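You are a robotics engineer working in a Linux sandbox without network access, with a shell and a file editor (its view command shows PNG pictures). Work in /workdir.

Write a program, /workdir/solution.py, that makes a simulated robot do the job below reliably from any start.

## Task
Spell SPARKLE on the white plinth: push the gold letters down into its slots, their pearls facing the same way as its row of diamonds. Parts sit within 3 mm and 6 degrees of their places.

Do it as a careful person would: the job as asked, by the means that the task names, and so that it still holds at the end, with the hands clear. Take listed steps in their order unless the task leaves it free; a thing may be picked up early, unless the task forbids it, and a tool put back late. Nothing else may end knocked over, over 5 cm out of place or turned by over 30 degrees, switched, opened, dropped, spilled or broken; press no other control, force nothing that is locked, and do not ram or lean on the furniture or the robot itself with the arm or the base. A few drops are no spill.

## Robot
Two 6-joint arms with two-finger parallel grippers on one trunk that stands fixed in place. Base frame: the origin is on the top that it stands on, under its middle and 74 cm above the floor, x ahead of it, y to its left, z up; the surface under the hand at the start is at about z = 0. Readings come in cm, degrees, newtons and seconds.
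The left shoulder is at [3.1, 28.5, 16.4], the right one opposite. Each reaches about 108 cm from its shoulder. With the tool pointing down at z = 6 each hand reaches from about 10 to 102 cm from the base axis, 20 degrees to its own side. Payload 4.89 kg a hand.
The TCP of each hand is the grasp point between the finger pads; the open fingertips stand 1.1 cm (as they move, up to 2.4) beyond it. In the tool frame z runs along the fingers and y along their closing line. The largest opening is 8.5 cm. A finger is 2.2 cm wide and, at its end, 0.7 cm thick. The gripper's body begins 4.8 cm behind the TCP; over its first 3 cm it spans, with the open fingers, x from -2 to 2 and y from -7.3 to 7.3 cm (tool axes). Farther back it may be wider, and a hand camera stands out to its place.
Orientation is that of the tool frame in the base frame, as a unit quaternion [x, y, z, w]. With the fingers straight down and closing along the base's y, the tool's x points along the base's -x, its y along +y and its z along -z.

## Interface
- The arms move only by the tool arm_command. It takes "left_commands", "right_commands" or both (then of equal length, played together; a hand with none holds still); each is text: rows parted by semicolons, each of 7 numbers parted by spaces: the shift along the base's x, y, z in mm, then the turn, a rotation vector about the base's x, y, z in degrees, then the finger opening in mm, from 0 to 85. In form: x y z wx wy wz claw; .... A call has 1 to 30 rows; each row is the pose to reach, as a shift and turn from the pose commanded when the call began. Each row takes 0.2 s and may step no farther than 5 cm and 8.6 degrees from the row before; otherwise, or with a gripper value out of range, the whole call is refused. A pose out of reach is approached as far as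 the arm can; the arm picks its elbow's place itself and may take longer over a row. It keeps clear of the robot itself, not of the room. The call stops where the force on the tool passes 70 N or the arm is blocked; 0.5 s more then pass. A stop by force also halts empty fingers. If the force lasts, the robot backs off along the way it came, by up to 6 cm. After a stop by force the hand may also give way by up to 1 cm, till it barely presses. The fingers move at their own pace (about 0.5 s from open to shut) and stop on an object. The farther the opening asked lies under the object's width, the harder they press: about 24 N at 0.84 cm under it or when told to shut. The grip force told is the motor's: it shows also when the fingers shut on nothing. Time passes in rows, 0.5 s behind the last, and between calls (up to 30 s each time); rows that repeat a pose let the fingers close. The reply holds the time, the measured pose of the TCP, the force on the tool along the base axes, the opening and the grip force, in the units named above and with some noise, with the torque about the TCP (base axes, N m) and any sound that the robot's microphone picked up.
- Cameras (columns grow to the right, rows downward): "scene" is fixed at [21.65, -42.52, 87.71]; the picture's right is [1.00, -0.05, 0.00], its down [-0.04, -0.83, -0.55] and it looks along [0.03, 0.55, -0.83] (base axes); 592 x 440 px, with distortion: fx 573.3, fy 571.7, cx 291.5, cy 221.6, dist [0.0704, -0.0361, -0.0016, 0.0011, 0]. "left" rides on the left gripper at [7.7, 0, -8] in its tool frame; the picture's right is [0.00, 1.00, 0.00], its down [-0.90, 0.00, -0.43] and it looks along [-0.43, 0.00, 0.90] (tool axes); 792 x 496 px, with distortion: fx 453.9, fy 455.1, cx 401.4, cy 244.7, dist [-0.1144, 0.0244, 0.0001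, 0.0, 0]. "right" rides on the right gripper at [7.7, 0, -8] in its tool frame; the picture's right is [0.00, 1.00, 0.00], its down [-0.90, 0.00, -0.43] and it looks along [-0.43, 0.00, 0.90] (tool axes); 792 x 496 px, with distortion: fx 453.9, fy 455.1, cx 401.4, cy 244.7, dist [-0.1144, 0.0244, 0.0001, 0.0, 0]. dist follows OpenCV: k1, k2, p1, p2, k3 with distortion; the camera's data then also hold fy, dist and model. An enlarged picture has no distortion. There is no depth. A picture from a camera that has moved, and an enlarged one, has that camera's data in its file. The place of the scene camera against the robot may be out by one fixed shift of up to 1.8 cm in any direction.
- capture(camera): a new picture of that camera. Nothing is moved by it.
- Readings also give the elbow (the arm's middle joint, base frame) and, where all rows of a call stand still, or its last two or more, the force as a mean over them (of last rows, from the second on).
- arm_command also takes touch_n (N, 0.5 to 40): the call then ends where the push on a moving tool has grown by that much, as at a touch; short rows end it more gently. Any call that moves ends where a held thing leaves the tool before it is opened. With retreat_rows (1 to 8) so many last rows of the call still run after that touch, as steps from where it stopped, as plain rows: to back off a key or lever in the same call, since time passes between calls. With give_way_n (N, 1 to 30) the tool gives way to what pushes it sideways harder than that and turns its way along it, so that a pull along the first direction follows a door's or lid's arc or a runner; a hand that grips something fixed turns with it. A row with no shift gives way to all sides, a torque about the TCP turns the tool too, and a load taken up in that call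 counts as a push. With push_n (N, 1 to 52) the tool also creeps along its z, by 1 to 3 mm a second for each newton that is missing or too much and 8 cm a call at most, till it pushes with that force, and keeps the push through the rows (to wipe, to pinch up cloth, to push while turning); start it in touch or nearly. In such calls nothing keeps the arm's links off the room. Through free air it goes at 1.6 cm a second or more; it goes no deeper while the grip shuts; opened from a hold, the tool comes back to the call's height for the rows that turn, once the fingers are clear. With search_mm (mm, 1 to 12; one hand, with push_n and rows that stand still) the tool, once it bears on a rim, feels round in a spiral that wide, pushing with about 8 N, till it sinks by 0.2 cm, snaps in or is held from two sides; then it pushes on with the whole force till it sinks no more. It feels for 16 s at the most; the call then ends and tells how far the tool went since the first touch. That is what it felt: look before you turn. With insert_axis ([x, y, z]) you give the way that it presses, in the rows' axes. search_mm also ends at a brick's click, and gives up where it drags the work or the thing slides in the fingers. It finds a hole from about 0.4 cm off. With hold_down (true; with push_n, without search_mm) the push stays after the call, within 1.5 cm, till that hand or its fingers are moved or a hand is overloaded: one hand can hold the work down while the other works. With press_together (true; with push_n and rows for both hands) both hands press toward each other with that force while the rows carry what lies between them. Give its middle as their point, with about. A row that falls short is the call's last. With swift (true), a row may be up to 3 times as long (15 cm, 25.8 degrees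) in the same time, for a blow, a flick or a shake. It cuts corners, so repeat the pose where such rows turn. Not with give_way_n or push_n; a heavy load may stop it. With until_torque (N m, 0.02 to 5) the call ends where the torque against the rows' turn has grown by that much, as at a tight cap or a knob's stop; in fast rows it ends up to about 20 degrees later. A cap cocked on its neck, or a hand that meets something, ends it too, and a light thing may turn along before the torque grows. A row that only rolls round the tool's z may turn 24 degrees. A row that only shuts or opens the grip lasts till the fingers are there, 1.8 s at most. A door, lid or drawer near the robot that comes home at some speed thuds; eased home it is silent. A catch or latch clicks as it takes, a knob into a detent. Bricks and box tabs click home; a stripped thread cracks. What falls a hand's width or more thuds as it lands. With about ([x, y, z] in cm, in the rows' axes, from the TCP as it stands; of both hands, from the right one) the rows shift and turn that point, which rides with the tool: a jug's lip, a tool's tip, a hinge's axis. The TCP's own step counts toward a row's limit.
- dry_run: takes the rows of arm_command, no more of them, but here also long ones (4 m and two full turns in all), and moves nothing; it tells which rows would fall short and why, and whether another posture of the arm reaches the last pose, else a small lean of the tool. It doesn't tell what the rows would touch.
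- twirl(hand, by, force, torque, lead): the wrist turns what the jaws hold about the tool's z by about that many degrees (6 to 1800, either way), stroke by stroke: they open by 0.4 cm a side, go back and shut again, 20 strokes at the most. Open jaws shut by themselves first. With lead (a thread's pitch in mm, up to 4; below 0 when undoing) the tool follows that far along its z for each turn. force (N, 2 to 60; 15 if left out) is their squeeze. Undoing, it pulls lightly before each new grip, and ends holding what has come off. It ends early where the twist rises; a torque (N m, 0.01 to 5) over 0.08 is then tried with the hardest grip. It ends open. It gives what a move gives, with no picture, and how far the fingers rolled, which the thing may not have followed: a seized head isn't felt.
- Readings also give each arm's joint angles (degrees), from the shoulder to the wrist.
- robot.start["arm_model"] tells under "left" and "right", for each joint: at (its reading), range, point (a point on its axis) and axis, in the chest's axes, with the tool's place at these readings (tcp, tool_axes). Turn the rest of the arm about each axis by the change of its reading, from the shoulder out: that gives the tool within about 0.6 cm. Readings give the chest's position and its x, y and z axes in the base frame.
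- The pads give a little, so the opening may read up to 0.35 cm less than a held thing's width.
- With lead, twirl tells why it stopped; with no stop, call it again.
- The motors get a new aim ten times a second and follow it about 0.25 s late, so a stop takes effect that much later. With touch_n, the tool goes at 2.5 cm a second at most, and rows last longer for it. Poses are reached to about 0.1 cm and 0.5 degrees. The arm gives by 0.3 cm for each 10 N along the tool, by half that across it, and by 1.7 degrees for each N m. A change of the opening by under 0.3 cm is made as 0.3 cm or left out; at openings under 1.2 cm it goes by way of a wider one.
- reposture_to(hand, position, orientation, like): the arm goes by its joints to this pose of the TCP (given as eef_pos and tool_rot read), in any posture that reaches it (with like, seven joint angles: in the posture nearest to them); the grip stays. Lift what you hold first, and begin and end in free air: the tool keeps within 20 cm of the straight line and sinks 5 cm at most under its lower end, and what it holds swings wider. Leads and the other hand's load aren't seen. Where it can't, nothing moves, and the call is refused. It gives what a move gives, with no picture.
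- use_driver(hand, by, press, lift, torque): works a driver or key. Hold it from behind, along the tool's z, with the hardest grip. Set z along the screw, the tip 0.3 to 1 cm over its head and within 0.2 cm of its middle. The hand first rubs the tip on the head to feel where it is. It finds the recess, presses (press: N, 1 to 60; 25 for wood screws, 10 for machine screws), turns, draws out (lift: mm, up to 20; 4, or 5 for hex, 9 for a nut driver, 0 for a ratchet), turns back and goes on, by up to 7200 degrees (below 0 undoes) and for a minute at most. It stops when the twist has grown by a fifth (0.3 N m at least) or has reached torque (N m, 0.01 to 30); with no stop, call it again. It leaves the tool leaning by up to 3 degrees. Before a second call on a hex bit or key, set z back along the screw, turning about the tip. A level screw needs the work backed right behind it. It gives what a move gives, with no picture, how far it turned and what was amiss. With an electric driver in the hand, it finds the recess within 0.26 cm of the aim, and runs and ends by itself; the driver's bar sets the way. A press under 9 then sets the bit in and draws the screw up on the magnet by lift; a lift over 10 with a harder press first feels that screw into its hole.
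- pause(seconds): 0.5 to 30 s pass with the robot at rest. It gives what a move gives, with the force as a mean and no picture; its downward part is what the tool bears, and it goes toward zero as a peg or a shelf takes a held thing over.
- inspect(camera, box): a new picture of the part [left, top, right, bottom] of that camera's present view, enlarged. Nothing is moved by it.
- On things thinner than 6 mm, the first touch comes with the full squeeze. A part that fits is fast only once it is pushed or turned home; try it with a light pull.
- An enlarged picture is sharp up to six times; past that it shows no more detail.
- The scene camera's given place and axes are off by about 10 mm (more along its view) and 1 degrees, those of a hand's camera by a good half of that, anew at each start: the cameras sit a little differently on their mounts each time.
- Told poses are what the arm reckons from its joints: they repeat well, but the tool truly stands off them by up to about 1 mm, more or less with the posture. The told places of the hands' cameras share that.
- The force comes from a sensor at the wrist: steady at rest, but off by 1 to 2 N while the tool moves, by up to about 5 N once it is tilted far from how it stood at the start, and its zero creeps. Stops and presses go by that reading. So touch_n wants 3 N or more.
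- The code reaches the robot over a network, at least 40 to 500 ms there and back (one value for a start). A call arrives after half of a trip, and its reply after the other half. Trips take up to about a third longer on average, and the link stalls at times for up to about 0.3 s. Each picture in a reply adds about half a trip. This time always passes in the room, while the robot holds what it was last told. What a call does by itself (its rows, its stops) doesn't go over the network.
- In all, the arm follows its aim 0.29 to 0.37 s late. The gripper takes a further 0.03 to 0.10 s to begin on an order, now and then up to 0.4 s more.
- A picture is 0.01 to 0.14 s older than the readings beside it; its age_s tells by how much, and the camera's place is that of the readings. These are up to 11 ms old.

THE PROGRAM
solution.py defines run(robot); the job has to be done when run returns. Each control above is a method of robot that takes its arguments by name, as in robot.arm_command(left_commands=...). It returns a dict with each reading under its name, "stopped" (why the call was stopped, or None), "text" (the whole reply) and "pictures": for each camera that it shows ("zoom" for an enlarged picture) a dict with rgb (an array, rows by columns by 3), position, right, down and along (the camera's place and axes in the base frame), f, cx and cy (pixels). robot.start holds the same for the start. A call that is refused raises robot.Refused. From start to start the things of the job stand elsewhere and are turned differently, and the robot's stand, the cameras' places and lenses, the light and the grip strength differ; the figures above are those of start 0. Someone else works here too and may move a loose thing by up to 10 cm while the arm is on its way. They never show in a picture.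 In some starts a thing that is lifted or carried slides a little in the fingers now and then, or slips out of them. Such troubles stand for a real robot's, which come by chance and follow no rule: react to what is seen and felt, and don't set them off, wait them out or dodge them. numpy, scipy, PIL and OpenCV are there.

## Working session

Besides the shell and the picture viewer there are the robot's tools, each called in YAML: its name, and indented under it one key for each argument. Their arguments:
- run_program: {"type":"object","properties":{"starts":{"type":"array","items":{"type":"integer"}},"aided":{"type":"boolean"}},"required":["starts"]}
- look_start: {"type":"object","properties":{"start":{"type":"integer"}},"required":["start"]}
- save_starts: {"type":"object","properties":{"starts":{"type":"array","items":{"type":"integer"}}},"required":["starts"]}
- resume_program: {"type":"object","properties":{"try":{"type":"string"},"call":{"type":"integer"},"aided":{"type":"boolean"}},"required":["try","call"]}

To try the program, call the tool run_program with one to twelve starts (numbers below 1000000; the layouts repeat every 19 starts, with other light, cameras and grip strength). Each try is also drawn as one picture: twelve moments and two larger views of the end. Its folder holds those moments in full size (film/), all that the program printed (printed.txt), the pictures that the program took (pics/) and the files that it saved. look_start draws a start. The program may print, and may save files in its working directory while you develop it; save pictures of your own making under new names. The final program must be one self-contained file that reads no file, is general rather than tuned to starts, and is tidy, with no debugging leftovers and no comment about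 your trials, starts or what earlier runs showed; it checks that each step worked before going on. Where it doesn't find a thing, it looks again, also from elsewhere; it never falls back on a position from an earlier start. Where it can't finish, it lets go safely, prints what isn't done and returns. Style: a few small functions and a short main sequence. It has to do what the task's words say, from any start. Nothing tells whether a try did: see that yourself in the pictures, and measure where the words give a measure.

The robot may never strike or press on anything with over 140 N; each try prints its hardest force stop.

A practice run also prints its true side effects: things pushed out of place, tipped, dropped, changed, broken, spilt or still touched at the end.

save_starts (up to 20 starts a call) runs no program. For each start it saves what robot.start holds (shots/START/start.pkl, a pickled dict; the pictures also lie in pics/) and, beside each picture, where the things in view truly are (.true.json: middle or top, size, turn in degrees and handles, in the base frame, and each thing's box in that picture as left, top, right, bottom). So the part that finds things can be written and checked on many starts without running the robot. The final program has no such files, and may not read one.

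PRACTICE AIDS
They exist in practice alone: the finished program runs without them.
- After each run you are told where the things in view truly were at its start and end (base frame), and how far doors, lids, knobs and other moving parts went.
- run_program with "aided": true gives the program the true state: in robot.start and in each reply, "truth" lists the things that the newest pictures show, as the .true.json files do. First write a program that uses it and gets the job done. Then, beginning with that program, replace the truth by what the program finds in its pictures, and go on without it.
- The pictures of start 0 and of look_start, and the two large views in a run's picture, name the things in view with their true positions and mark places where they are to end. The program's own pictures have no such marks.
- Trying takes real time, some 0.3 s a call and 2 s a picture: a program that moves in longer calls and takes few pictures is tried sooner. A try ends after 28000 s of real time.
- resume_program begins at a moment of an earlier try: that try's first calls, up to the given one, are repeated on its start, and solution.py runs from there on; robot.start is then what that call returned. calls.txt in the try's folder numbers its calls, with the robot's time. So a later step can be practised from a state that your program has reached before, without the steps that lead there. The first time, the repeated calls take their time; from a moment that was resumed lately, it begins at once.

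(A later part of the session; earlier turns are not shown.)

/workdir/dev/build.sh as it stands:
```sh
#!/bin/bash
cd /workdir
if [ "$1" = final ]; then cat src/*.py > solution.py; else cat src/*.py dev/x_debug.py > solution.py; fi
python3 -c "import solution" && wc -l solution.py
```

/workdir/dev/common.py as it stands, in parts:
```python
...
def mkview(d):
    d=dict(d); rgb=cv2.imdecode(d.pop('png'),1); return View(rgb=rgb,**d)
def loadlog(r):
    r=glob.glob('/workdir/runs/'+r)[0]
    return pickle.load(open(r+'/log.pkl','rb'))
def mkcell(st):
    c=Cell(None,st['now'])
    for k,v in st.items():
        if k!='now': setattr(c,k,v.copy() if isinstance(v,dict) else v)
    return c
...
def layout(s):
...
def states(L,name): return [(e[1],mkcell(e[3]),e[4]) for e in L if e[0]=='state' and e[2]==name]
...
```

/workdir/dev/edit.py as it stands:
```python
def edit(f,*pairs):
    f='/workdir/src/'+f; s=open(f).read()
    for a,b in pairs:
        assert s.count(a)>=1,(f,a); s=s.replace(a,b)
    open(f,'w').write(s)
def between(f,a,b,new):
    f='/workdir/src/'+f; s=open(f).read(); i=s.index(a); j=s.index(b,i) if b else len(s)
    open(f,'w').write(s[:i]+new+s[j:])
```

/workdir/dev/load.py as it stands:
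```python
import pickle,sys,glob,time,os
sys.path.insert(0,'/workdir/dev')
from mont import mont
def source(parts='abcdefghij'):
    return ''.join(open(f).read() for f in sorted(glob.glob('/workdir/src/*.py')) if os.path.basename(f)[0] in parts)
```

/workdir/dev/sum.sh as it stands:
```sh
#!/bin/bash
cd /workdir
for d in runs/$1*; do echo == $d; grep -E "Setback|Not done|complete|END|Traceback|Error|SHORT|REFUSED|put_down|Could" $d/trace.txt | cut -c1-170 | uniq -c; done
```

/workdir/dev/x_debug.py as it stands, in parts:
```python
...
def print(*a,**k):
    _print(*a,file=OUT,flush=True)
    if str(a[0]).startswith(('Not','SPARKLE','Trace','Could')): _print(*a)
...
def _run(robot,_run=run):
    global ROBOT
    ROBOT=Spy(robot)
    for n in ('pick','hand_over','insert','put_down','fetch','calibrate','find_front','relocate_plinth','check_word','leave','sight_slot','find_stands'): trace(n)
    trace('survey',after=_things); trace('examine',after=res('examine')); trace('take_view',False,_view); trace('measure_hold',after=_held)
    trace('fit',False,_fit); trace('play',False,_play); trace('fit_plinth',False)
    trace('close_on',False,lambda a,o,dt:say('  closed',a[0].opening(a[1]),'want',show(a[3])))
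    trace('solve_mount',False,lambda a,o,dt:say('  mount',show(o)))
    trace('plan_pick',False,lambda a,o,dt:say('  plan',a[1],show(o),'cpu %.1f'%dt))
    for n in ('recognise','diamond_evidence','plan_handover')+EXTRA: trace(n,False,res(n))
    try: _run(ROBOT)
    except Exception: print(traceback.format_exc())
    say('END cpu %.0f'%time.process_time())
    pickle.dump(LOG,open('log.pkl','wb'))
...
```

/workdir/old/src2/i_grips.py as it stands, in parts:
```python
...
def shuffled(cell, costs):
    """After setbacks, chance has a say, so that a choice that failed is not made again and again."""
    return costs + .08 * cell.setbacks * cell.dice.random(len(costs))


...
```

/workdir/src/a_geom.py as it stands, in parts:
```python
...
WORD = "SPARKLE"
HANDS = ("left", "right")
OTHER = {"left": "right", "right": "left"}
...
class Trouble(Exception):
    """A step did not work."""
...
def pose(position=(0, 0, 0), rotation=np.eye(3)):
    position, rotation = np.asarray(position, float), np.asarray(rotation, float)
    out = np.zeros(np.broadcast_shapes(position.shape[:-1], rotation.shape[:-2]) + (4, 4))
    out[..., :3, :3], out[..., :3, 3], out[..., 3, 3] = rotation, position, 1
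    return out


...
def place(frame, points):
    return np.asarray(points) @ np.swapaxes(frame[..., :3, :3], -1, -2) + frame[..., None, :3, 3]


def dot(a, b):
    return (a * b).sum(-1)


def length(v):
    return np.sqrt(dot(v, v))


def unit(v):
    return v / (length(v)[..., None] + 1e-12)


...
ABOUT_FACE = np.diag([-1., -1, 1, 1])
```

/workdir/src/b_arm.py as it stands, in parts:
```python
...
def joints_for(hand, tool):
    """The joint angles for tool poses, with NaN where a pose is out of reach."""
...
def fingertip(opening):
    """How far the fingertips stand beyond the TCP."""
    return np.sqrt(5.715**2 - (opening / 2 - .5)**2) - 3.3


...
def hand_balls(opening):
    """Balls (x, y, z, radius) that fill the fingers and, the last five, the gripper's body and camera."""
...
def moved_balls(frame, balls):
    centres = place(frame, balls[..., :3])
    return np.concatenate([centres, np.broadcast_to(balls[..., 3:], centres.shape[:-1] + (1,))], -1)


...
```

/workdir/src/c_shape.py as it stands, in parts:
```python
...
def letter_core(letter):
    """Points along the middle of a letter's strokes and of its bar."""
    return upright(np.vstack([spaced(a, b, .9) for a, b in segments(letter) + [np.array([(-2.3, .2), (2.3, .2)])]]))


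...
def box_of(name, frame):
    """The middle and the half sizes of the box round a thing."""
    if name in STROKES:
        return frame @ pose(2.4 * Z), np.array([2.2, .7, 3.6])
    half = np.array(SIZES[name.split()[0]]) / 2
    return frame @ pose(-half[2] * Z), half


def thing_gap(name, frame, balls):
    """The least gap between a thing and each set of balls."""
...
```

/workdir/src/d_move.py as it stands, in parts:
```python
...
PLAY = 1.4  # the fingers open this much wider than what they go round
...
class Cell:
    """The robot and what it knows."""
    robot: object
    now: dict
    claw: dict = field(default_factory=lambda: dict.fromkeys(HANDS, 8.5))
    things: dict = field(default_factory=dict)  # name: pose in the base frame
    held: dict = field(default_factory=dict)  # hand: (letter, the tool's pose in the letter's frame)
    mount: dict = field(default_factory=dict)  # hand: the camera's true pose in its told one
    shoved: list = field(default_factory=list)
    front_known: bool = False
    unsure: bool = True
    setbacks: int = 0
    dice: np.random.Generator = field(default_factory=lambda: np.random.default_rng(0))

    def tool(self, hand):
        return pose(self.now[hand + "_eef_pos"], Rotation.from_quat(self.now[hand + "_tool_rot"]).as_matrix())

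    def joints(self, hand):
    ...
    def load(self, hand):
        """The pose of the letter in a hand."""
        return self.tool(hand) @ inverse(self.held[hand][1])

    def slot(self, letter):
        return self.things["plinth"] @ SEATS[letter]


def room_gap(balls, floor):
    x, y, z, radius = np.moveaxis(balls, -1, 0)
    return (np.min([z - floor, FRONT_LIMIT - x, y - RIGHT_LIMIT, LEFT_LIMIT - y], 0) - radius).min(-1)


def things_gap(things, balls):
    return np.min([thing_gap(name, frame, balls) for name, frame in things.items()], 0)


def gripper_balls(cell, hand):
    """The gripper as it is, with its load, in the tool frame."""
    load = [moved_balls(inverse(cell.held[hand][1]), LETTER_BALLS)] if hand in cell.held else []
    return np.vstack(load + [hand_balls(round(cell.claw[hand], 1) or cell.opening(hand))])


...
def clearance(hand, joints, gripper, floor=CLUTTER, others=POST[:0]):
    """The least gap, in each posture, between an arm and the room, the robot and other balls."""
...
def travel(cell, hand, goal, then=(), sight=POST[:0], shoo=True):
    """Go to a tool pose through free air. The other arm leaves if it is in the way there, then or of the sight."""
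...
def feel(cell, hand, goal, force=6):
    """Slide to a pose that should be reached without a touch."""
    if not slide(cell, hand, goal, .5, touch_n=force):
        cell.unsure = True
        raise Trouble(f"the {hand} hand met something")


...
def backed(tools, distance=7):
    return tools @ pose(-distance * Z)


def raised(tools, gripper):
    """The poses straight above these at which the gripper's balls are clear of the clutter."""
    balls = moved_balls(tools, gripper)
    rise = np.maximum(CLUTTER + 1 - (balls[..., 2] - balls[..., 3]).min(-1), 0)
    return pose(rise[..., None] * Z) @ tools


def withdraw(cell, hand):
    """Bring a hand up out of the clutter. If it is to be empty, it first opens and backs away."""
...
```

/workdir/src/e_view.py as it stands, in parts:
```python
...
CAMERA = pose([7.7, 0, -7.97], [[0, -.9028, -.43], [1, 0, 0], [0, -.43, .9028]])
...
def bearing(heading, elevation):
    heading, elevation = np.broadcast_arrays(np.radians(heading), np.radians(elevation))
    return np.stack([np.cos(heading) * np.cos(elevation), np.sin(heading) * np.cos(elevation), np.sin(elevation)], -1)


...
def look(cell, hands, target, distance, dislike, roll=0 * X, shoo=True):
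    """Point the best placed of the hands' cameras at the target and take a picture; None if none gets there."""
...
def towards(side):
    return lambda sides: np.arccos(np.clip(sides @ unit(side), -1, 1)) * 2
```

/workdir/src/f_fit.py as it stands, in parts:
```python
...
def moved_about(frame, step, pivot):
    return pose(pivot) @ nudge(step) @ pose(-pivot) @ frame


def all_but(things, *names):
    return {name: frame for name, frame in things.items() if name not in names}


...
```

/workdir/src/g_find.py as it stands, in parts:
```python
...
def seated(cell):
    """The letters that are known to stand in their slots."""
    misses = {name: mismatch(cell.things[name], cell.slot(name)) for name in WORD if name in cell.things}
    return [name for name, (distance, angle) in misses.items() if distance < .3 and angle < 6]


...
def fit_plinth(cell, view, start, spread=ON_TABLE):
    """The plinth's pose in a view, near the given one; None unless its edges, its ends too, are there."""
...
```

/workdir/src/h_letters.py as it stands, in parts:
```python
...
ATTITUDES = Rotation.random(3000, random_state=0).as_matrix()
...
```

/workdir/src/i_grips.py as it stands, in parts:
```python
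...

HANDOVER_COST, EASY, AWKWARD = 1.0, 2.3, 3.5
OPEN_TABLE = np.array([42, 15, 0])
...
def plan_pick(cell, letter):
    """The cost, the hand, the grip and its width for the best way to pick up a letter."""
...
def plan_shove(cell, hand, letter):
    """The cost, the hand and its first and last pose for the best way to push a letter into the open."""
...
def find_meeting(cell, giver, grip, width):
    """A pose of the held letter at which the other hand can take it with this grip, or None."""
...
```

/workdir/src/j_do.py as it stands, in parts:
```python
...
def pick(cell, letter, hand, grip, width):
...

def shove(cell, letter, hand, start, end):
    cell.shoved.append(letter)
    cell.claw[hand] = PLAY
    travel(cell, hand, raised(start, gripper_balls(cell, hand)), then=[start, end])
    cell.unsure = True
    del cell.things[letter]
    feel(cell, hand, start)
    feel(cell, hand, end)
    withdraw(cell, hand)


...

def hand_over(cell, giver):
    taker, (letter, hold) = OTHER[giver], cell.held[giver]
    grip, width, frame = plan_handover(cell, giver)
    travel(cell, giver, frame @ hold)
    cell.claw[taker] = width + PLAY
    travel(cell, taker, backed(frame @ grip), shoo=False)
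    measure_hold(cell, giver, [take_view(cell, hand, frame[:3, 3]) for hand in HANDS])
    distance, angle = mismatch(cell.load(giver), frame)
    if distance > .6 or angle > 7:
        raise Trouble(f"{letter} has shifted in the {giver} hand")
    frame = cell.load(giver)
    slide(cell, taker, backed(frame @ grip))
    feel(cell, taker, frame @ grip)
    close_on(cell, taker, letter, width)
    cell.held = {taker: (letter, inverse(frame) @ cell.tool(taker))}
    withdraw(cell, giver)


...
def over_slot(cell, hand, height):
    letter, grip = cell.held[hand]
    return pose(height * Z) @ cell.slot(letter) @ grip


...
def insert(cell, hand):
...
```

```bash
cd /workdir/dev; cat > /tmp/e.py <<'EOF'
import sys; sys.path.insert(0,'/workdir/dev')
from edit import *
between('i_grips.py','def plan_shove(','def find_meeting(','''def plan_shove(cell, hand, letter):
    """The cost, the hand and its first and last pose for the best way to push a letter into the open."""
    frame, fingers, others = cell.things[letter], hand_balls(PLAY), all_but(cell.things, letter)
    body, tools = place(frame, letter_core(letter)), pose(0 * X, np.tile(ATTITUDES[ATTITUDES[:, 2, 2] < -.5], (40, 1, 1)))
    middle, ways = body.mean(0), bearing(cell.dice.uniform(0, 360, len(tools)), 0)
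    tools[:, :3, 3] = middle + ways * ((ways @ (body - middle).T).min(1)[:, None] - 2.6) - fingertip(PLAY) * tools[:, :3, 2]
    tools[:, 2, 3] += body[:, 2].min() - .3 - room_gap(moved_balls(tools, fingers), 0)
    pushes = ways * cell.dice.uniform(5, 10, (len(ways), 1))
    shifts = pose(np.linspace(0 * pushes, pushes, 5))
    ends = backed(shifts[-1] @ tools)
    paths = np.array([raised(tools, fingers), pose(3 * Z) @ tools, *(shifts @ tools), ends, raised(ends, fingers)])
    joints = joints_for(hand, paths)
    costs = shuffled(cell, length(middle + pushes - OPEN_TABLE) + 2 * np.abs(dot(ways, tools[:, :3, 1])))
    for k in np.argsort(costs):
        if np.abs(np.diff(joints[:, k], axis=0)).max() < 45:
            balls = moved_balls(paths[:, k], fingers)
            swept = np.vstack([*balls, *moved_balls(shifts[1:, k], np.insert(body, 3, .3, axis=1))])
            if (things_gap(others, swept) > .3 and thing_gap(letter, frame, balls[:3]).min() > .3
                    and clearance(hand, joints[:, k], fingers, -9).min() > 0):
                return costs[k], hand, paths[2, k], paths[6, k]
    return np.inf, hand, None, None


''')
EOF
python3 /tmp/e.py
cat > t_x.py <<'EOF'
exec(open('/workdir/dev/common.py').read())
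for s,l in [(14,'A'),(14,'A'),(14,'A'),(7,'A'),(7,'A'),(15,'A'),(15,'A')]:
  st=pickle.load(open('/workdir/shots/%d/start.pkl'%s,'rb')); cell=Cell(None,st); cell.things=layout(s); cell.dice=np.random.default_rng()
  cell.things={n:f for n,f in cell.things.items() if len(n)>1 or n in l+'T'}; print()
  for it in range(5):
    c=plan_pick(cell,l); print(s,l,box_of(l,cell.things[l])[0][:3,3].round(1),'pick',c[0],c[1])
    if c[0]<3.5: break
    t0=time.time(); P=[plan_shove(cell,h,l) for h in HANDS]
    for p in P:
        if p[2] is not None: print('   ',round(p[0],2),p[1],p[2][:3,3].round(1),p[3][:3,3].round(1),p[2][:3,2].round(2),'%.1fs'%(time.time()-t0))
    p=min(P,key=lambda p:p[0])
    if p[2] is None: break
    d=(p[3]-p[2])[:3,3]; d-=1.2*unit(d)
    cell.things[l]=pose(d)@moved_about(cell.things[l],np.r_[0,0,0,0,0,cell.dice.normal()*25],box_of(l,cell.things[l])[0][:3,3])
EOF
python3 t_x.py
```

```text
14 A [21.5 44.2  0.7] pick inf None
    32.32 left [22.1 50.9  3.1] [22.  44.5  3.1] [-0.23 -0.59 -0.77] 6.7s
    41.79 right [22.9 37.4  3.1] [22.6 42.7  3.1] [-0.44  0.56 -0.7 ] 6.7s
14 A [21.4 39.   0.7] pick 2.8113991762427135 left

14 A [21.5 44.2  0.7] pick inf None
    31.28 left [21.5 51.3  3. ] [22.  44.6  3. ] [-0.16 -0.81 -0.56] 6.3s
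    41.57 right [22.4 37.4  3.1] [22.5 42.8  3.1] [-0.44  0.56 -0.7 ] 6.3s
14 A [21.9 38.7  0.7] pick 3.4809803275930467 left

14 A [21.5 44.2  0.7] pick inf None
    31.18 left [21.7 50.5  3.2] [22.2 42.9  3.2] [-0.24 -0.49 -0.84] 6.3s
    41.77 right [23.3 38.   3.1] [22.6 43.1  3.1] [-0.44  0.33 -0.83] 6.3s
14 A [22.  37.8  0.7] pick 3.404150825938422 left

7 A [19.7 50.3  0.7] pick 5.423336233233924 left
    34.37 left [20.4 56.   3.2] [21.  47.3  3.2] [-0.42 -0.36 -0.83] 6.8s
7 A [20.2 42.8  0.7] pick inf None
    30.3 left [20.  48.4  3.1] [21.4 40.3  3.1] [-0.31 -0.14 -0.94] 7.6s
    41.79 right [22.9 36.4  3.1] [21.1 41.5  3.1] [-0.41  0.6  -0.69] 7.6s
7 A [21.4 35.9  0.7] pick 1.7085342949408742 right

7 A [19.7 50.3  0.7] pick 5.423336233233924 left
    34.76 left [19.8 56.7  3. ] [20.6 48.4  3. ] [-0.22 -0.64 -0.73] 7.7s
7 A [20.4 43.2  0.7] pick 2.909612973162663 left

15 A [18.1 37.9  0.7] pick 5.603390202010446 left
    36.5 left [24.7 38.9  3.1] [19.9 37.3  3.1] [-0.58  0.34 -0.74] 9.6s
    36.63 right [25.1 38.1  3.1] [19.8 37.2  3.1] [-0.7   0.3  -0.65] 9.6s
15 A [14.5 36.7  0.7] pick inf None
    38.94 right [21.9 36.9  4.1] [16.9 36.5  4.1] [-0.84  0.11 -0.54] 9.6s
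15 A [10.6 36.3  0.7] pick inf None

15 A [18.1 37.9  0.7] pick 5.603390202010446 left
    36.0 left [24.9 38.8  3.1] [20.  37.5  3.1] [-0.63  0.22 -0.75] 9.3s
    37.12 right [25.  38.7  2.9] [19.5 37.6  2.9] [-0.66  0.12 -0.74] 9.3s
15 A [14.4 36.9  0.7] pick inf None
    39.38 right [21.9 36.7  4.1] [16.8 36.6  4.1] [-0.84  0.11 -0.54] 9.8s
15 A [10.5 36.8  0.7] pick inf None
```

```bash
cd /workdir; grep -n -A70 "> pick A" runs/010_start7/printed.txt | grep -v "fit " | cut -c1-190 | head -120
```

```text
514: 529 1275.2   > pick A left P([-0.02, 1.61, 2.33] r[84.2, 20.7, 33.7]) 7.21
516- 536 1293.3      closed 7.2 want 7.21
517- 539 1297.4    > measure_hold left [1]
519- 539 1297.4      held A at [19.68, 50.2, 10.93] yaw -131.7 tilt 90 | true [19.7, 50.1, 10.9] -132.0 90 grip P([-0.1, 1.64, 2.27] r[83.5, 20.6, 34.4]) open 7.2
520- 539 1297.4  > hand_over left
521- 539 1297.4   = plan_handover (P([1.01, -0.1, 1.2] r[-0.0, -90.0, -0.0]) 1.35 P([40.79, 18.87, 19.01] r[53.1, -70.5, -42.1])) cpu 0.9
522- 543 1309.7   > measure_hold left [2]
524- 543 1309.7     held A at [38.4, 18.47, 19.27] yaw -77.3 tilt 86 | true [38.5, 18.4, 19.2] -78.0 86 grip P([-0.14, 1.57, 2.25] r[83.1, 21.9, 35.8]) open 7.2
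525- 546 1317.6     closed 1.4 want 1.35
526- 548 1321.9  > hand_over right
527- 548 1321.9   = plan_handover (P([-0.7, -0.1, 5.71] r[0.0, 180.0, 0.0]) 1.20 P([44.32, 11.91, 17.53] r[-31.5, -42.9, -96.3])) cpu 0.7
528- 553 1334.8   > measure_hold right [2]
530- 553 1334.8     held A at [44.22, 13.55, 19.13] yaw -111.8 tilt 47 | true [44.2, 13.5, 19.1] -110.0 47 grip P([1.04, -0.07, 1.18] r[1.5, -89.7, 1.4]) open 1.4
531- 556 1342.9     closed 1.2 want 1.20
532- 558 1347.3  > insert left
533- 561 1354.7   > sight_slot left (right)
536- 563 1354.7    > measure_hold left [2]
538- 563 1354.7      held A at [30.22, 22.74, 13.87] yaw -109.1 tilt 1 | true [30.2, 22.7, 13.8] -110.0 1 grip P([-0.62, -0.13, 5.68] r[-2.0, -179.4, 0.2]) open 1.2
539- 565 1361.1   > sight_slot left (right)
542- 567 1361.1    > measure_hold left [2]
544- 567 1361.1      held A at [30.1, 22.78, 7.44] yaw -110.4 tilt 1 | true [30.1, 22.7, 7.4] -111.0 1 grip P([-0.64, -0.11, 5.66] r[-2.1, -179.9, 0.7]) open 1.2
545- 569 1367.5    STOP stopped in row 16 (left hand): the force on the tool changed by as much as was asked; the commanded pose now lies on the row's line, as far along as the tool got [[0.
546- 569 1367.5   > sight_slot left (right)
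548-Setback: the plinth is not where it was
549- 572 1370.7  > survey
550- 593 1415.8   > relocate_plinth
552- 595 1420.5   > find_stands [10]
556- 595 1420.5     plinth at [28.38, 18.13, 1.4] yaw -110.2 tilt 0 | true [28.4, 18.0, 1.4] -110.0 0
557- 595 1420.5     T at [27.54, 42.03, 4.5] yaw -90.4 tilt 1 | true [27.6, 42.1, 4.4] -90.0 0
558- 595 1420.5     S at [33.56, 32.21, 5.2] yaw -110.2 tilt 0 | true [33.6, 32.1, 5.2] -110.0 0
559- 595 1420.5     P at [31.84, 27.51, 5.2] yaw -110.2 tilt 0 | true [31.9, 27.4, 5.2] -111.0 0
560- 595 1420.5     R at [28.38, 18.13, 5.2] yaw -110.2 tilt 0 | true [28.4, 18.0, 5.2] -110.0 0
561- 595 1420.5     K at [26.65, 13.44, 5.2] yaw -110.2 tilt 0 | true [26.7, 13.4, 5.2] -110.0 0
562- 595 1420.5     L at [24.92, 8.75, 5.2] yaw -110.2 tilt 0 | true [25.0, 8.6, 5.2] -110.0 0
563- 595 1420.5     E at [23.19, 4.06, 5.2] yaw -110.2 tilt 0 | true [23.2, 4.0, 5.2] -110.0 0
564- 595 1420.5     stand 1 at [32.35, 46.4, 1.0] yaw 0.4 tilt 0 | true [32.2, 46.5, 1.0] -90.0 0
565- 595 1420.5     stand 2 at [32.43, -12.42, 1.0] yaw 90.0 tilt 0
566- 595 1420.5  > insert left
567- 599 1440.0   > sight_slot left (right)
570- 601 1440.0    > measure_hold left [2]
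572- 601 1440.0      held A at [30.12, 22.81, 13.81] yaw -110.2 tilt 0 | true [30.0, 22.8, 13.7] -111.0 0 grip P([-0.68, -0.18, 5.66] r[-1.7, -179.8, 0.6]) open 1.2
573- 603 1446.5   > sight_slot left (right)
576- 605 1446.5    > measure_hold left [2]
578- 605 1446.5      held A at [30.15, 22.73, 7.42] yaw -110.2 tilt 0 | true [30.1, 22.7, 7.3] -111.0 0 grip P([-0.67, -0.12, 5.66] r[-1.9, -179.9, 1.2]) open 1.2
579- 607 1452.7    STOP stopped in row 14 (left hand): the force on the tool changed by as much as was asked; the commanded pose now lies on the row's line, as far along as the tool got [[0.
580- 607 1452.7   > sight_slot left (right)
582-Setback: the plinth is not where it was
583- 610 1455.9  > survey
584- 631 1500.6   > relocate_plinth
--
644: 689 1721.5   > pick A right P([-0.0, -0.1, 5.01] r[180.0, 0.0, 0.0]) 1.20
646- 696 1745.0      closed 1.2 want 1.20
647- 698 1749.1  > insert right
648- 701 1759.5   > sight_slot right (left)
651- 703 1759.5    > measure_hold right [2]
653- 703 1759.5      held A at [30.21, 22.7, 13.76] yaw -110.3 tilt 2 | true [30.2, 22.7, 13.7] -110.0 1 grip P([0.04, -0.13, 5.15] r[179.7, -0.0, -2.1]) open 1.2
654- 705 1766.0   > sight_slot right (left)
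657- 707 1766.0    > measure_hold right [2]
659- 707 1766.0      held A at [30.12, 22.71, 7.4] yaw -108.9 tilt 1 | true [30.1, 22.7, 7.4] -110.0 2 grip P([-0.02, -0.12, 5.14] r[179.8, -1.3, -1.7]) open 1.2
660- 709 1772.3    STOP stopped in row 15 (right hand): the force on the tool changed by as much as was asked; the commanded pose now lies on the row's line, as far along as the tool got [[0
661- 709 1772.3   > sight_slot right (left)
663-Setback: the plinth is not where it was
664- 712 1775.5  > survey
665- 734 1831.0   > relocate_plinth
667- 736 1835.6   > find_stands [10]
671- 736 1835.6     plinth at [28.39, 18.08, 1.4] yaw -110.1 tilt 0 | true [28.4, 18.0, 1.4] -110.0 0
672- 736 1835.6     T at [27.54, 42.03, 4.5] yaw -90.4 tilt 1 | true [27.6, 42.1, 4.4] -90.0 0
673- 736 1835.6     S at [33.56, 32.16, 5.2] yaw -110.1 tilt 0 | true [33.6, 32.1, 5.2] -110.0 0
674- 736 1835.6     P at [31.83, 27.47, 5.2] yaw -110.1 tilt 0 | true [31.9, 27.4, 5.2] -111.0 0
675- 736 1835.6     R at [28.39, 18.08, 5.2] yaw -110.1 tilt 0 | true [28.4, 18.0, 5.2] -110.0 0
676- 736 1835.6     K at [26.67, 13.39, 5.2] yaw -110.1 tilt 0 | true [26.6, 13.4, 5.2] -110.0 0
677- 736 1835.6     L at [24.95, 8.69, 5.2] yaw -110.1 tilt 0 | true [25.0, 8.6, 5.2] -110.0 0
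678- 736 1835.6     E at [23.23, 4.0, 5.2] yaw -110.1 tilt 0 | true [23.2, 4.0, 5.2] -110.0 0
679- 736 1835.6     stand 1 at [32.2, 46.42, 1.0] yaw 0.4 tilt 0 | true [32.2, 46.5, 1.0] -90.0 0
680- 736 1835.6     stand 2 at [32.11, -12.74, 1.0] yaw -0.0 tilt 0
681- 736 1835.6  > insert right
682- 740 1853.6   > sight_slot right (left)
685- 742 1853.6    > measure_hold right [2]
687- 742 1853.6      held A at [30.12, 22.76, 13.88] yaw -110.3 tilt 0 | true [30.1, 22.8, 13.8] -111.0 1 grip P([0.02, -0.12, 5.14] r[179.8, -1.4, -2.1]) open 1.2
688- 744 1860.1   > sight_slot right (left)
691- 746 1860.1    > measure_hold right [2]
693- 746 1860.1      held A at [30.15, 22.73, 7.33] yaw -109.7 tilt 0 | true [30.1, 22.8, 7.3] -111.0 1 grip P([-0.03, -0.11, 5.13] r[179.9, -1.6, -1.3]) open 1.2
694- 748 1866.7    STOP stopped in row 17 (right hand): the force on the tool changed by as much as was asked; the commanded pose now lies on the row's line, as far along as the tool got [[0
695- 748 1866.7   > sight_slot right (left)
697-Setback: the plinth is not where it was
698- 751 1869.9  > survey
699- 774 1927.4   > relocate_plinth
701- 776 1931.8   > find_stands [10]
705- 776 1931.8     plinth at [28.39, 18.04, 1.4] yaw -110.1 tilt 0 | true [28.4, 18.0, 1.4] -110.0 0
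706- 776 1931.8     T at [27.54, 42.03, 4.5] yaw -90.4 tilt 1 | true [27.6, 42.1, 4.4] -90.0 0
707- 776 1931.8     S at [33.55, 32.12, 5.2] yaw -110.1 tilt 0 | true [33.6, 32.1, 5.2] -110.0 0
708- 776 1931.8     P at [31.83, 27.43, 5.2] yaw -110.1 tilt 0 | true [31.9, 27.4, 5.2] -111.0 0
709- 776 1931.8     R at [28.39, 18.04, 5.2] yaw -110.1 tilt 0 | true [28.4, 18.0, 5.2] -110.0 0
710- 776 1931.8     K at [26.67, 13.34, 5.2] yaw -110.1 tilt 0 | true [26.6, 13.4, 5.2] -110.0 0
711- 776 1931.8     L at [24.96, 8.65, 5.2] yaw -110.1 tilt 0 | true [25.0, 8.6, 5.2] -110.0 0
712- 776 1931.8     E at [23.24, 3.95, 5.2] yaw -110.1 tilt 0 | true [23.2, 4.0, 5.2] -110.0 0
713- 776 1931.8     stand 1 at [32.11, 46.54, 1.0] yaw 0.8 tilt 0 | true [32.2, 46.5, 1.0] -90.0 0
714- 776 1931.8     stand 2 at [32.07, -12.74, 1.0] yaw 0.0 tilt 0
--
790: 864 2143.5   > pick A left P([-0.0, -0.1, 4.31] r[180.0, 0.0, 0.0]) 1.20
792- 871 2166.3      closed 1.2 want 1.20
793- 873 2170.3  > insert left
794- 877 2181.8   > sight_slot left (right)
797- 879 2181.8    > measure_hold left [2]
799- 879 2181.8      held A at [30.13, 22.92, 13.76] yaw -110.8 tilt 1 | true [30.1, 22.9, 13.7] -110.0 0 grip P([0.03, -0.09, 4.35] r[179.6, 0.7, 0.4]) open 1.2
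800- 881 2188.5   > sight_slot left (right)
803- 883 2188.5    > measure_hold left [2]
805- 883 2188.5      held A at [30.1, 22.82, 7.41] yaw -109.5 tilt 0 | true [30.1, 22.8, 7.4] -110.0 1 grip P([0.02, -0.09, 4.37] r[179.7, -0.2, 0.4]) open 1.2
806- 885 2194.8    STOP stopped in row 15 (left hand): the force on the tool changed by as much as was asked; the commanded pose now lies on the row's line, as far along as the tool got [[0.
807- 885 2194.8   > sight_slot left (right)
810- 887 2194.8    > measure_hold left [2]
812- 887 2194.8      held A at [30.1, 22.84, 5.24] yaw -110.0 tilt 1 | true [30.1, 22.8, 5.2] -110.0 1 grip P([0.04, -0.06, 4.38] r[-179.7, 0.6, -0.6]) open 1.2
813- 889 2200.2  > check_word
823- 893 2208.2  > leave
824-SPARKLE stands complete.
825- 895 2219.6  END cpu 431
```

```bash
cd /workdir/dev; cat > /tmp/e.py <<'EOF'
import sys; sys.path.insert(0,'/workdir/dev')
from edit import *
edit('i_grips.py',("HANDOVER_COST, EASY, AWKWARD = 1.0, 2.3, 3.5","HANDOVER_COST, EASY = 1.0, 2.3"))
edit('d_move.py',("    shoved: list = field(default_factory=list)\n",""))
between('j_do.py','def shove(','def hand_over(','''def shove(cell, letter):
    """Push a letter towards the open table, if there is a way to."""
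    cost, hand, start, end = min((plan_shove(cell, hand, letter) for hand in HANDS), key=lambda plan: plan[0])
    if cost < np.inf:
        cell.claw[hand] = PLAY
        travel(cell, hand, raised(start, gripper_balls(cell, hand)), then=[start, end])
        del cell.things[letter]
        feel(cell, hand, start)
        feel(cell, hand, end)
        withdraw(cell, hand)


def fetch(cell):
    """Pick up the first letter that is easy to get, or else the least hard one."""
    plans = {}
    for letter in WORD:
        if letter in cell.things and letter not in seated(cell):
            plans[letter] = plan_pick(cell, letter)
            if plans[letter][0] < EASY:
                break
    letter = min(plans, key=lambda letter: plans[letter][0], default=None)
    if letter and plans[letter][0] < np.inf:
        return pick(cell, letter, *plans[letter][1:])
    cell.unsure = True
    if letter:
        shove(cell, cell.dice.choice(list(plans)))
    raise Trouble("no letter lay within the fingers' reach")


''')
EOF
python3 /tmp/e.py
cat > t_x.py <<'EOF'
exec(open('/workdir/dev/common.py').read())
for s,l in [(7,'A'),(15,'A'),(2,'K'),(17,'A'),(1,'A'),(0,'R'),(5,'A')]:
  for flip in (0,1):
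    st=pickle.load(open('/workdir/shots/%d/start.pkl'%s,'rb')); cell=Cell(None,st); cell.things=layout(s)
    if flip: cell.things['plinth']=cell.things['plinth']@ABOUT_FACE
    a=plan_pick(cell,l)
    for k in WORD:
        if k!=l: cell.things[k]=cell.slot(k)
    b=plan_pick(cell,l); print(s,l,flip,a[0],a[1],a[3],'|',b[0],b[1],b[3])
EOF
python3 t_x.py
```

```text
7 A 0 5.423336233233924 left 7.2111309126103915 | 5.423336233233924 left 7.2111309126103915
7 A 1 5.423336233233924 left 7.2111309126103915 | 5.423336233233924 left 7.2111309126103915
15 A 0 5.603390202010446 left 7.216351366224924 | 6.0242286336278985 left 7.2111309126103915
15 A 1 4.250743887177105 right 7.216351366224924 | 6.0242286336278985 left 7.2111309126103915
2 K 0 2.9341127158981584 left 7.1718588340776455 | 3.0790214098847772 left 7.1718588340776455
2 K 1 2.906442297569761 left 7.1718588340776455 | 3.0735649750931024 left 7.1718588340776455
17 A 0 3.8047927202189014 left 1.2 | 3.8047927202189014 left 1.2
17 A 1 0.6347329073069253 left 1.2 | 0.7245117582955967 left 1.2
1 A 0 2.1883084718076464 left 4.4 | 4.058803165143967 left 4.4
1 A 1 1.1455208097000567 left 1.3499999999999999 | 4.058803165143967 left 4.4
0 R 0 2.3446816966463935 right 3.776803222010602 | 1.6186153071665892 left 4.4
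0 R 1 2.344793492849965 right 3.776803222010602 | 1.619285757648202 left 4.4
5 A 0 2.256289693444212 left 2.0 | 2.256289693444212 left 2.0
5 A 1 2.2608231586638476 left 2.0 | 2.2608231586638476 left 2.0
```

```bash
cd /workdir/dev; cat > t_x.py <<'EOF'
exec(open('/workdir/dev/common.py').read())
for r in ['010_start3','010_start7','010_start0','010_start1','010_start2','010_start12']:
    L=loadlog(r); bad=0; n=0; errs=[]
    for i,e in enumerate(L):
        if e[0]=='state' and e[2]=='sight_slot':
            x=L[i+1]; v=mkview(x[3]); c=mkcell(x[4]); tr=x[5]
            f=fit_plinth(c,v,c.things['plinth']); n+=1
            if f is None: print(r,x[1],'None', 'known vs true',(c.things['plinth'][:2,3]-tr['plinth']['centre'][:2]).round(1)); bad+=1
            else: errs.append(length(f[:2,3]-tr['plinth']['centre'][:2]))
    print(r,n,bad,np.round(np.percentile(errs,[50,90,100]),2),flush=True)
EOF
python3 t_x.py
```

```text
010_start3 57 0 [0.04 0.09 0.13]
010_start7 54 0 [0.08 0.13 0.15]
010_start0 44 0 [0.08 0.09 0.13]
010_start1 62 0 [0.15 0.18 0.19]Traceback (most recent call last):
  File "/workdir/dev/t_x.py", line 10, in <module>
    print(r,n,bad,np.round(np.percentile(errs,[50,90,100]),2),flush=True)
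                           ~~~~~~~~~~~~~^^^^^^^^^^^^^^^^^^
    return _quantile_unchecked(
        a, q, axis, out, overwrite_input, method, keepdims, weights)
    return _ureduce(a,
                    func=_quantile_ureduce_func,
    ...<5 lines>...
                    overwrite_input=overwrite_input,
                    method=method)
    r = func(a, **kwargs)
    result = _quantile(arr,
                       quantiles=q,
    ...<2 lines>...
                       out=out,
                       weights=wgt)
    slices_having_nans = np.isnan(arr[-1, ...])
                                  ~~~^^^^^^^^^
IndexError: index -1 is out of bounds for axis 0 with size 0
```

```bash
cd /workdir; sed -i "s/for n in ('pick','hand_over'/for n in ('shove','pick','hand_over'/" dev/x_debug.py; dev/build.sh; python3 -m pyflakes solution.py 2>&1 | head
```

```text
1659 solution.py
python3.13: No module named pyflakes
```

```bash
cd /workdir/dev; cat >> common.py <<'EOF'
def fake():
    def play(cell,hand,poses,**k):
        p=poses[-1]; j=joints_for(hand,p); cell.now=dict(cell.now)
        cell.now[hand+'_eef_pos']=p[:3,3]; cell.now[hand+'_tool_rot']=Rotation.from_matrix(p[:3,:3]).as_quat(); cell.now[hand+'_joint angles']=np.insert(j,2,0); cell.now['stopped']=None
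        return True
    globals()['play']=play; globals()['take_view']=lambda cell,hand,target:(hand,(cell.tool(hand)@CAMERA)[:3,3]-target)
EOF
cat > t_x.py <<'EOF'
exec(open('/workdir/dev/common.py').read())
fake()
for r in ['010_start2','010_start12','010_start1']:
    L=loadlog(r)
    for call,cell,args in states(L,'insert')[:40:3]:
        hand=args[0]; cell.setbacks=0; letter = cell.held[hand][0]; slot = cell.slot(letter); t0=time.time()
        try:
            travel(cell, hand, raised(over_slot(cell, hand, 0), gripper_balls(cell, hand)), then=[over_slot(cell, hand, 0)])
            sides = [towards(side * slot[:3, 1] + .7 * Z) for side in (-1, 1)]
            view = look(cell, [OTHER[hand]], slot[:3, 3] + 5 * Z, 28, lambda ways: np.minimum(sides[0](ways), sides[1](ways)), shoo=False)
            print(r,call,letter,hand,view and (view[1]@slot[:3,:3]).round(0),'%.1f'%(time.time()-t0))
        except Trouble as e: print(r,call,letter,hand,e)
EOF
python3 t_x.py
```

```text
010_start2 110 S right [-11. -22.  14.] 1.1
010_start2 111 S right [-11. -22.  14.] 0.9
010_start2 233 S right [-11. -22.  14.] 0.9
010_start2 234 S right [-11. -22.  14.] 0.8
010_start2 290 S right [-14. -27.  17.] 0.9
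010_start2 291 S right [-14. -27.  17.] 1.0
010_start12 167 S right [ -6. -23.  14.] 0.7
010_start12 169 S right [ -6. -23.  14.] 0.7
010_start12 255 S right [ -6. -23.  14.] 0.8
010_start12 255 S right [ -6. -23.  14.] 0.7
010_start12 255 S right [ -6. -23.  14.] 0.6
010_start12 331 S right [ -6. -23.  14.] 0.6
010_start12 331 S right [ -6. -23.  14.] 0.5
010_start1 83 S right [  8. -23.  14.] 0.5
010_start1 267 R left [ -1. -24.  14.] 0.3
010_start1 446 L left [ -1. -24.  14.] 0.1
010_start1 554 L left [ -1. -24.  14.] 0.1
```

run_program:
  starts: [1,2,12,14]
  aided: true

```text
start 1: the program ran to its end; ended at 643 s after 301 calls; force stops 0; side effects: none; picture: runs/011_start1/film.png
truly, at the start (base frame, cm): white plinth middle [27.7, 14.6, 1.4], turned 31.0 degrees; gold s-shaped letter middle [31.5, -15.3, 4.4], turned -90.0 degrees; gold p-shaped letter middle [37.3, -22.0, 2.1], turned -8.0 degrees; gold a-shaped letter middle [22.5, 49.3, 4.4], turned -90.0 degrees; gold r-shaped letter middle [32.7, -1.0, 0.7], turned -175.0 degrees; gold k-shaped letter middle [35.8, 60.6, 0.7], turned -165.0 degrees; gold l-shaped letter middle [22.5, -9.7, 4.4], turned -90.0 degrees; gold e-shaped letter middle [31.3, 33.6, 0.7], turned 58.0 degrees; letter stand middle [27.0, -12.5, 1.0], turned -90.0 degrees
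truly, at the end (base frame, cm): white plinth middle [27.7, 14.6, 1.4], turned 31.0 degrees; gold s-shaped letter middle [14.9, 6.8, 5.2], turned 32.0 degrees; gold p-shaped letter middle [19.2, 9.4, 5.2], turned 31.0 degrees; gold a-shaped letter middle [23.5, 12.0, 5.2], turned 30.0 degrees; gold r-shaped letter middle [27.7, 14.6, 5.2], turned 31.0 degrees; gold k-shaped letter middle [32.0, 17.2, 5.2], turned 31.0 degrees; gold l-shaped letter middle [36.3, 19.8, 5.2], turned 32.0 degrees; gold e-shaped letter middle [40.6, 22.4, 5.2], turned 31.0 degrees
SPARKLE stands complete.

start 2: the program ran to its end; ended at 777 s after 325 calls; force stops 0; side effects: none; picture: runs/011_start2/film.png
truly, at the start (base frame, cm): white plinth middle [33.8, 22.0, 1.4], turned -23.0 degrees; gold s-shaped letter middle [33.9, -25.8, 0.7], turned -8.0 degrees; gold p-shaped letter middle [15.9, -20.7, 0.7], turned -58.0 degrees; gold a-shaped letter middle [44.0, 37.9, 0.7], turned 76.0 degrees; gold r-shaped letter middle [44.1, -13.5, 0.7], turned 43.0 degrees; gold k-shaped letter middle [16.2, 49.5, 0.6], turned 32.0 degrees; gold l-shaped letter middle [18.7, -8.5, 0.7], turned -95.0 degrees; gold e-shaped letter middle [36.5, 43.7, 4.4], turned -90.0 degrees; letter stand middle [32.0, 46.5, 1.0], turned -90.0 degrees; gold t-shaped letter middle [27.5, 42.1, 4.4], turned -90.0 degrees; letter stand middle [32.0, -12.5, 1.0], turned -90.0 degrees
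truly, at the end (base frame, cm): white plinth middle [33.8, 22.0, 1.4], turned -23.0 degrees; gold s-shaped letter middle [20.0, 27.9, 5.2], turned -22.0 degrees; gold p-shaped letter middle [24.6, 25.9, 5.2], turned -23.0 degrees; gold a-shaped letter middle [29.2, 24.0, 5.2], turned -23.0 degrees; gold r-shaped letter middle [33.8, 22.0, 5.2], turned -24.0 degrees; gold k-shaped letter middle [38.4, 20.0, 5.2], turned -23.0 degrees; gold l-shaped letter middle [43.0, 18.0, 5.2], turned -24.0 degrees; gold e-shaped letter middle [47.6, 16.1, 5.2], turned -22.0 degrees
SPARKLE stands complete.

start 12: the program ran to its end; ended at 756 s after 322 calls; force stops 0; side effects: none; picture: runs/011_start12/film.png
truly, at the start (base frame, cm): white plinth middle [27.4, 16.3, 1.4], turned -35.0 degrees; gold s-shaped letter middle [46.6, -18.1, 0.7], turned 75.0 degrees; gold p-shaped letter middle [23.7, -12.7, 2.8], turned 73.0 degrees; gold a-shaped letter middle [31.2, 60.6, 0.7], turned -177.0 degrees; gold r-shaped letter middle [36.2, -27.7, 0.7], turned -8.0 degrees; gold k-shaped letter middle [36.5, 50.9, 4.4], turned -90.0 degrees; gold l-shaped letter middle [27.5, -9.7, 4.4], turned -89.0 degrees; gold e-shaped letter middle [15.2, 55.1, 0.6], turned 94.0 degrees; letter stand middle [32.0, -12.5, 1.0], turned -90.0 degrees; letter stand middle [32.0, 46.5, 1.0], turned -90.0 degrees; gold t-shaped letter middle [27.5, 42.1, 4.4], turned -90.0 degrees
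truly, at the end (base frame, cm): white plinth middle [27.4, 16.3, 1.4], turned -35.0 degrees; gold s-shaped letter middle [15.1, 24.9, 5.2], turned -35.0 degrees; gold p-shaped letter middle [19.2, 22.0, 5.2], turned -35.0 degrees; gold a-shaped letter middle [23.3, 19.1, 5.2], turned -35.0 degrees; gold r-shaped letter middle [27.4, 16.3, 5.2], turned -35.0 degrees; gold k-shaped letter middle [31.5, 13.4, 5.2], turned -36.0 degrees; gold l-shaped letter middle [35.6, 10.6, 5.2], turned -35.0 degrees; gold e-shaped letter middle [39.7, 7.6, 5.2], turned -35.0 degrees
SPARKLE stands complete.

start 14: the program ran to its end; ended at 948 s after 411 calls; force stops 0; side effects: none; picture: runs/011_start14/film.png
truly, at the start (base frame, cm): white plinth middle [25.6, 21.1, 1.4], turned -126.0 degrees; gold s-shaped letter middle [36.5, -10.3, 4.4], turned -90.0 degrees; gold p-shaped letter middle [25.4, -16.3, 2.0], turned 84.0 degrees; gold a-shaped letter middle [21.5, 44.2, 0.7], turned 149.0 degrees; gold r-shaped letter middle [47.3, -3.7, 0.6], turned -123.0 degrees; gold k-shaped letter middle [47.6, 59.3, 0.7], turned 88.0 degrees; gold l-shaped letter middle [36.1, -20.9, 0.6], turned -146.0 degrees; gold e-shaped letter middle [48.8, 48.4, 0.7], turned 44.0 degrees; letter stand middle [32.0, -7.5, 1.0], turned -90.0 degrees
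truly, at the end (base frame, cm): white plinth middle [25.6, 21.1, 1.4], turned -126.0 degrees; gold s-shaped letter middle [34.5, 33.2, 5.2], turned -127.0 degrees; gold p-shaped letter middle [31.5, 29.2, 5.2], turned -127.0 degrees; gold a-shaped letter middle [28.5, 25.1, 5.2], turned -127.0 degrees; gold r-shaped letter middle [25.6, 21.1, 5.2], turned -127.0 degrees; gold k-shaped letter middle [22.6, 17.1, 5.2], turned -127.0 degrees; gold l-shaped letter middle [19.6, 13.0, 5.2], turned -127.0 degrees
SPARKLE stands complete.
```

```bash
cd /workdir; dev/sum.sh 011; grep -h STOP runs/011_start1/trace.txt | cut -c1-30,150-; ls runs/011_start1; head -5 runs/011_start1/calls.txt | cut -c1-300; grep -il "click\|sound" runs/*/*.txt
```

```text
== runs/011_start1
      1 SPARKLE stands complete.
      1  301  643.0  END cpu 73
== runs/011_start12
      1   18   34.7   SHORT P([15.08, 0.52, 46.4] r[-90.0, 155.9, 0.0]) t: 34.7
      1   19   35.9   SHORT P([15.08, 0.52, 46.4] r[-90.0, 155.9, 0.0]) t: 35.9
      1   20   36.9   SHORT P([40.0, 65.05, 36.67] r[140.2, -76.3, 12.8]) t: 36.9
      1 SPARKLE stands complete.
      1  322  756.4  END cpu 74
== runs/011_start14
      1 Setback: K is not seen in the left hand
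      1 Setback: K slipped out of the left hand
      1 Setback: no letter lay within the fingers' reach
      1  343  783.2   SHORT P([11.4, -5.84, 62.26] r[-90.0, 155.9, 0.0]) t: 783.2
      1 SPARKLE stands complete.
      1  411  947.8  END cpu 122
== runs/011_start2
      1  140  384.5   SHORT P([10.86, 18.91, 16.55] r[-106.1, 67.4, -56.0]) t: 384.5
      1 SPARKLE stands complete.
      1  325  776.5  END cpu 73
  89  223.5    STOP stopped inine, as far along as the tool got [[0.1, 0.3, 0.2], [-1.0, -0.3, 1.8]]
 123  294.3    STOP stopped inine, as far along as the tool got [[-0.9, 0.2, 0.3], [-0.5, 0.2, 1.4]]
 159  367.7    STOP stopped inne, as far along as the tool got [[-0.8, -0.4, 0.6], [-0.5, 2.2, 3.2]]
 194  434.0    STOP stopped inine, as far along as the tool got [[0.9, -0.2, 0.3], [-1.2, -0.5, 1.4]]
 219  480.5    STOP stopped inne, as far along as the tool got [[-0.5, -1.1, 1.0], [-0.2, 1.4, 3.2]]
 254  544.4    STOP stopped inine, as far along as the tool got [[1.7, -0.5, 0.5], [-1.1, 0.7, 1.3]]
 288  608.5    STOP stopped inine, as far along as the tool got [[-0.2, -1.4, 0.2], [-0.6, 0.6, 2.6]]
calls.txt
film
film.png
log.pkl
pics
printed.txt
solution.py
trace.txt
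1 2.7 s arm_command
2 2.8 s capture
3 5.3 s arm_command
4 5.4 s capture
5 8.8 s arm_command
```

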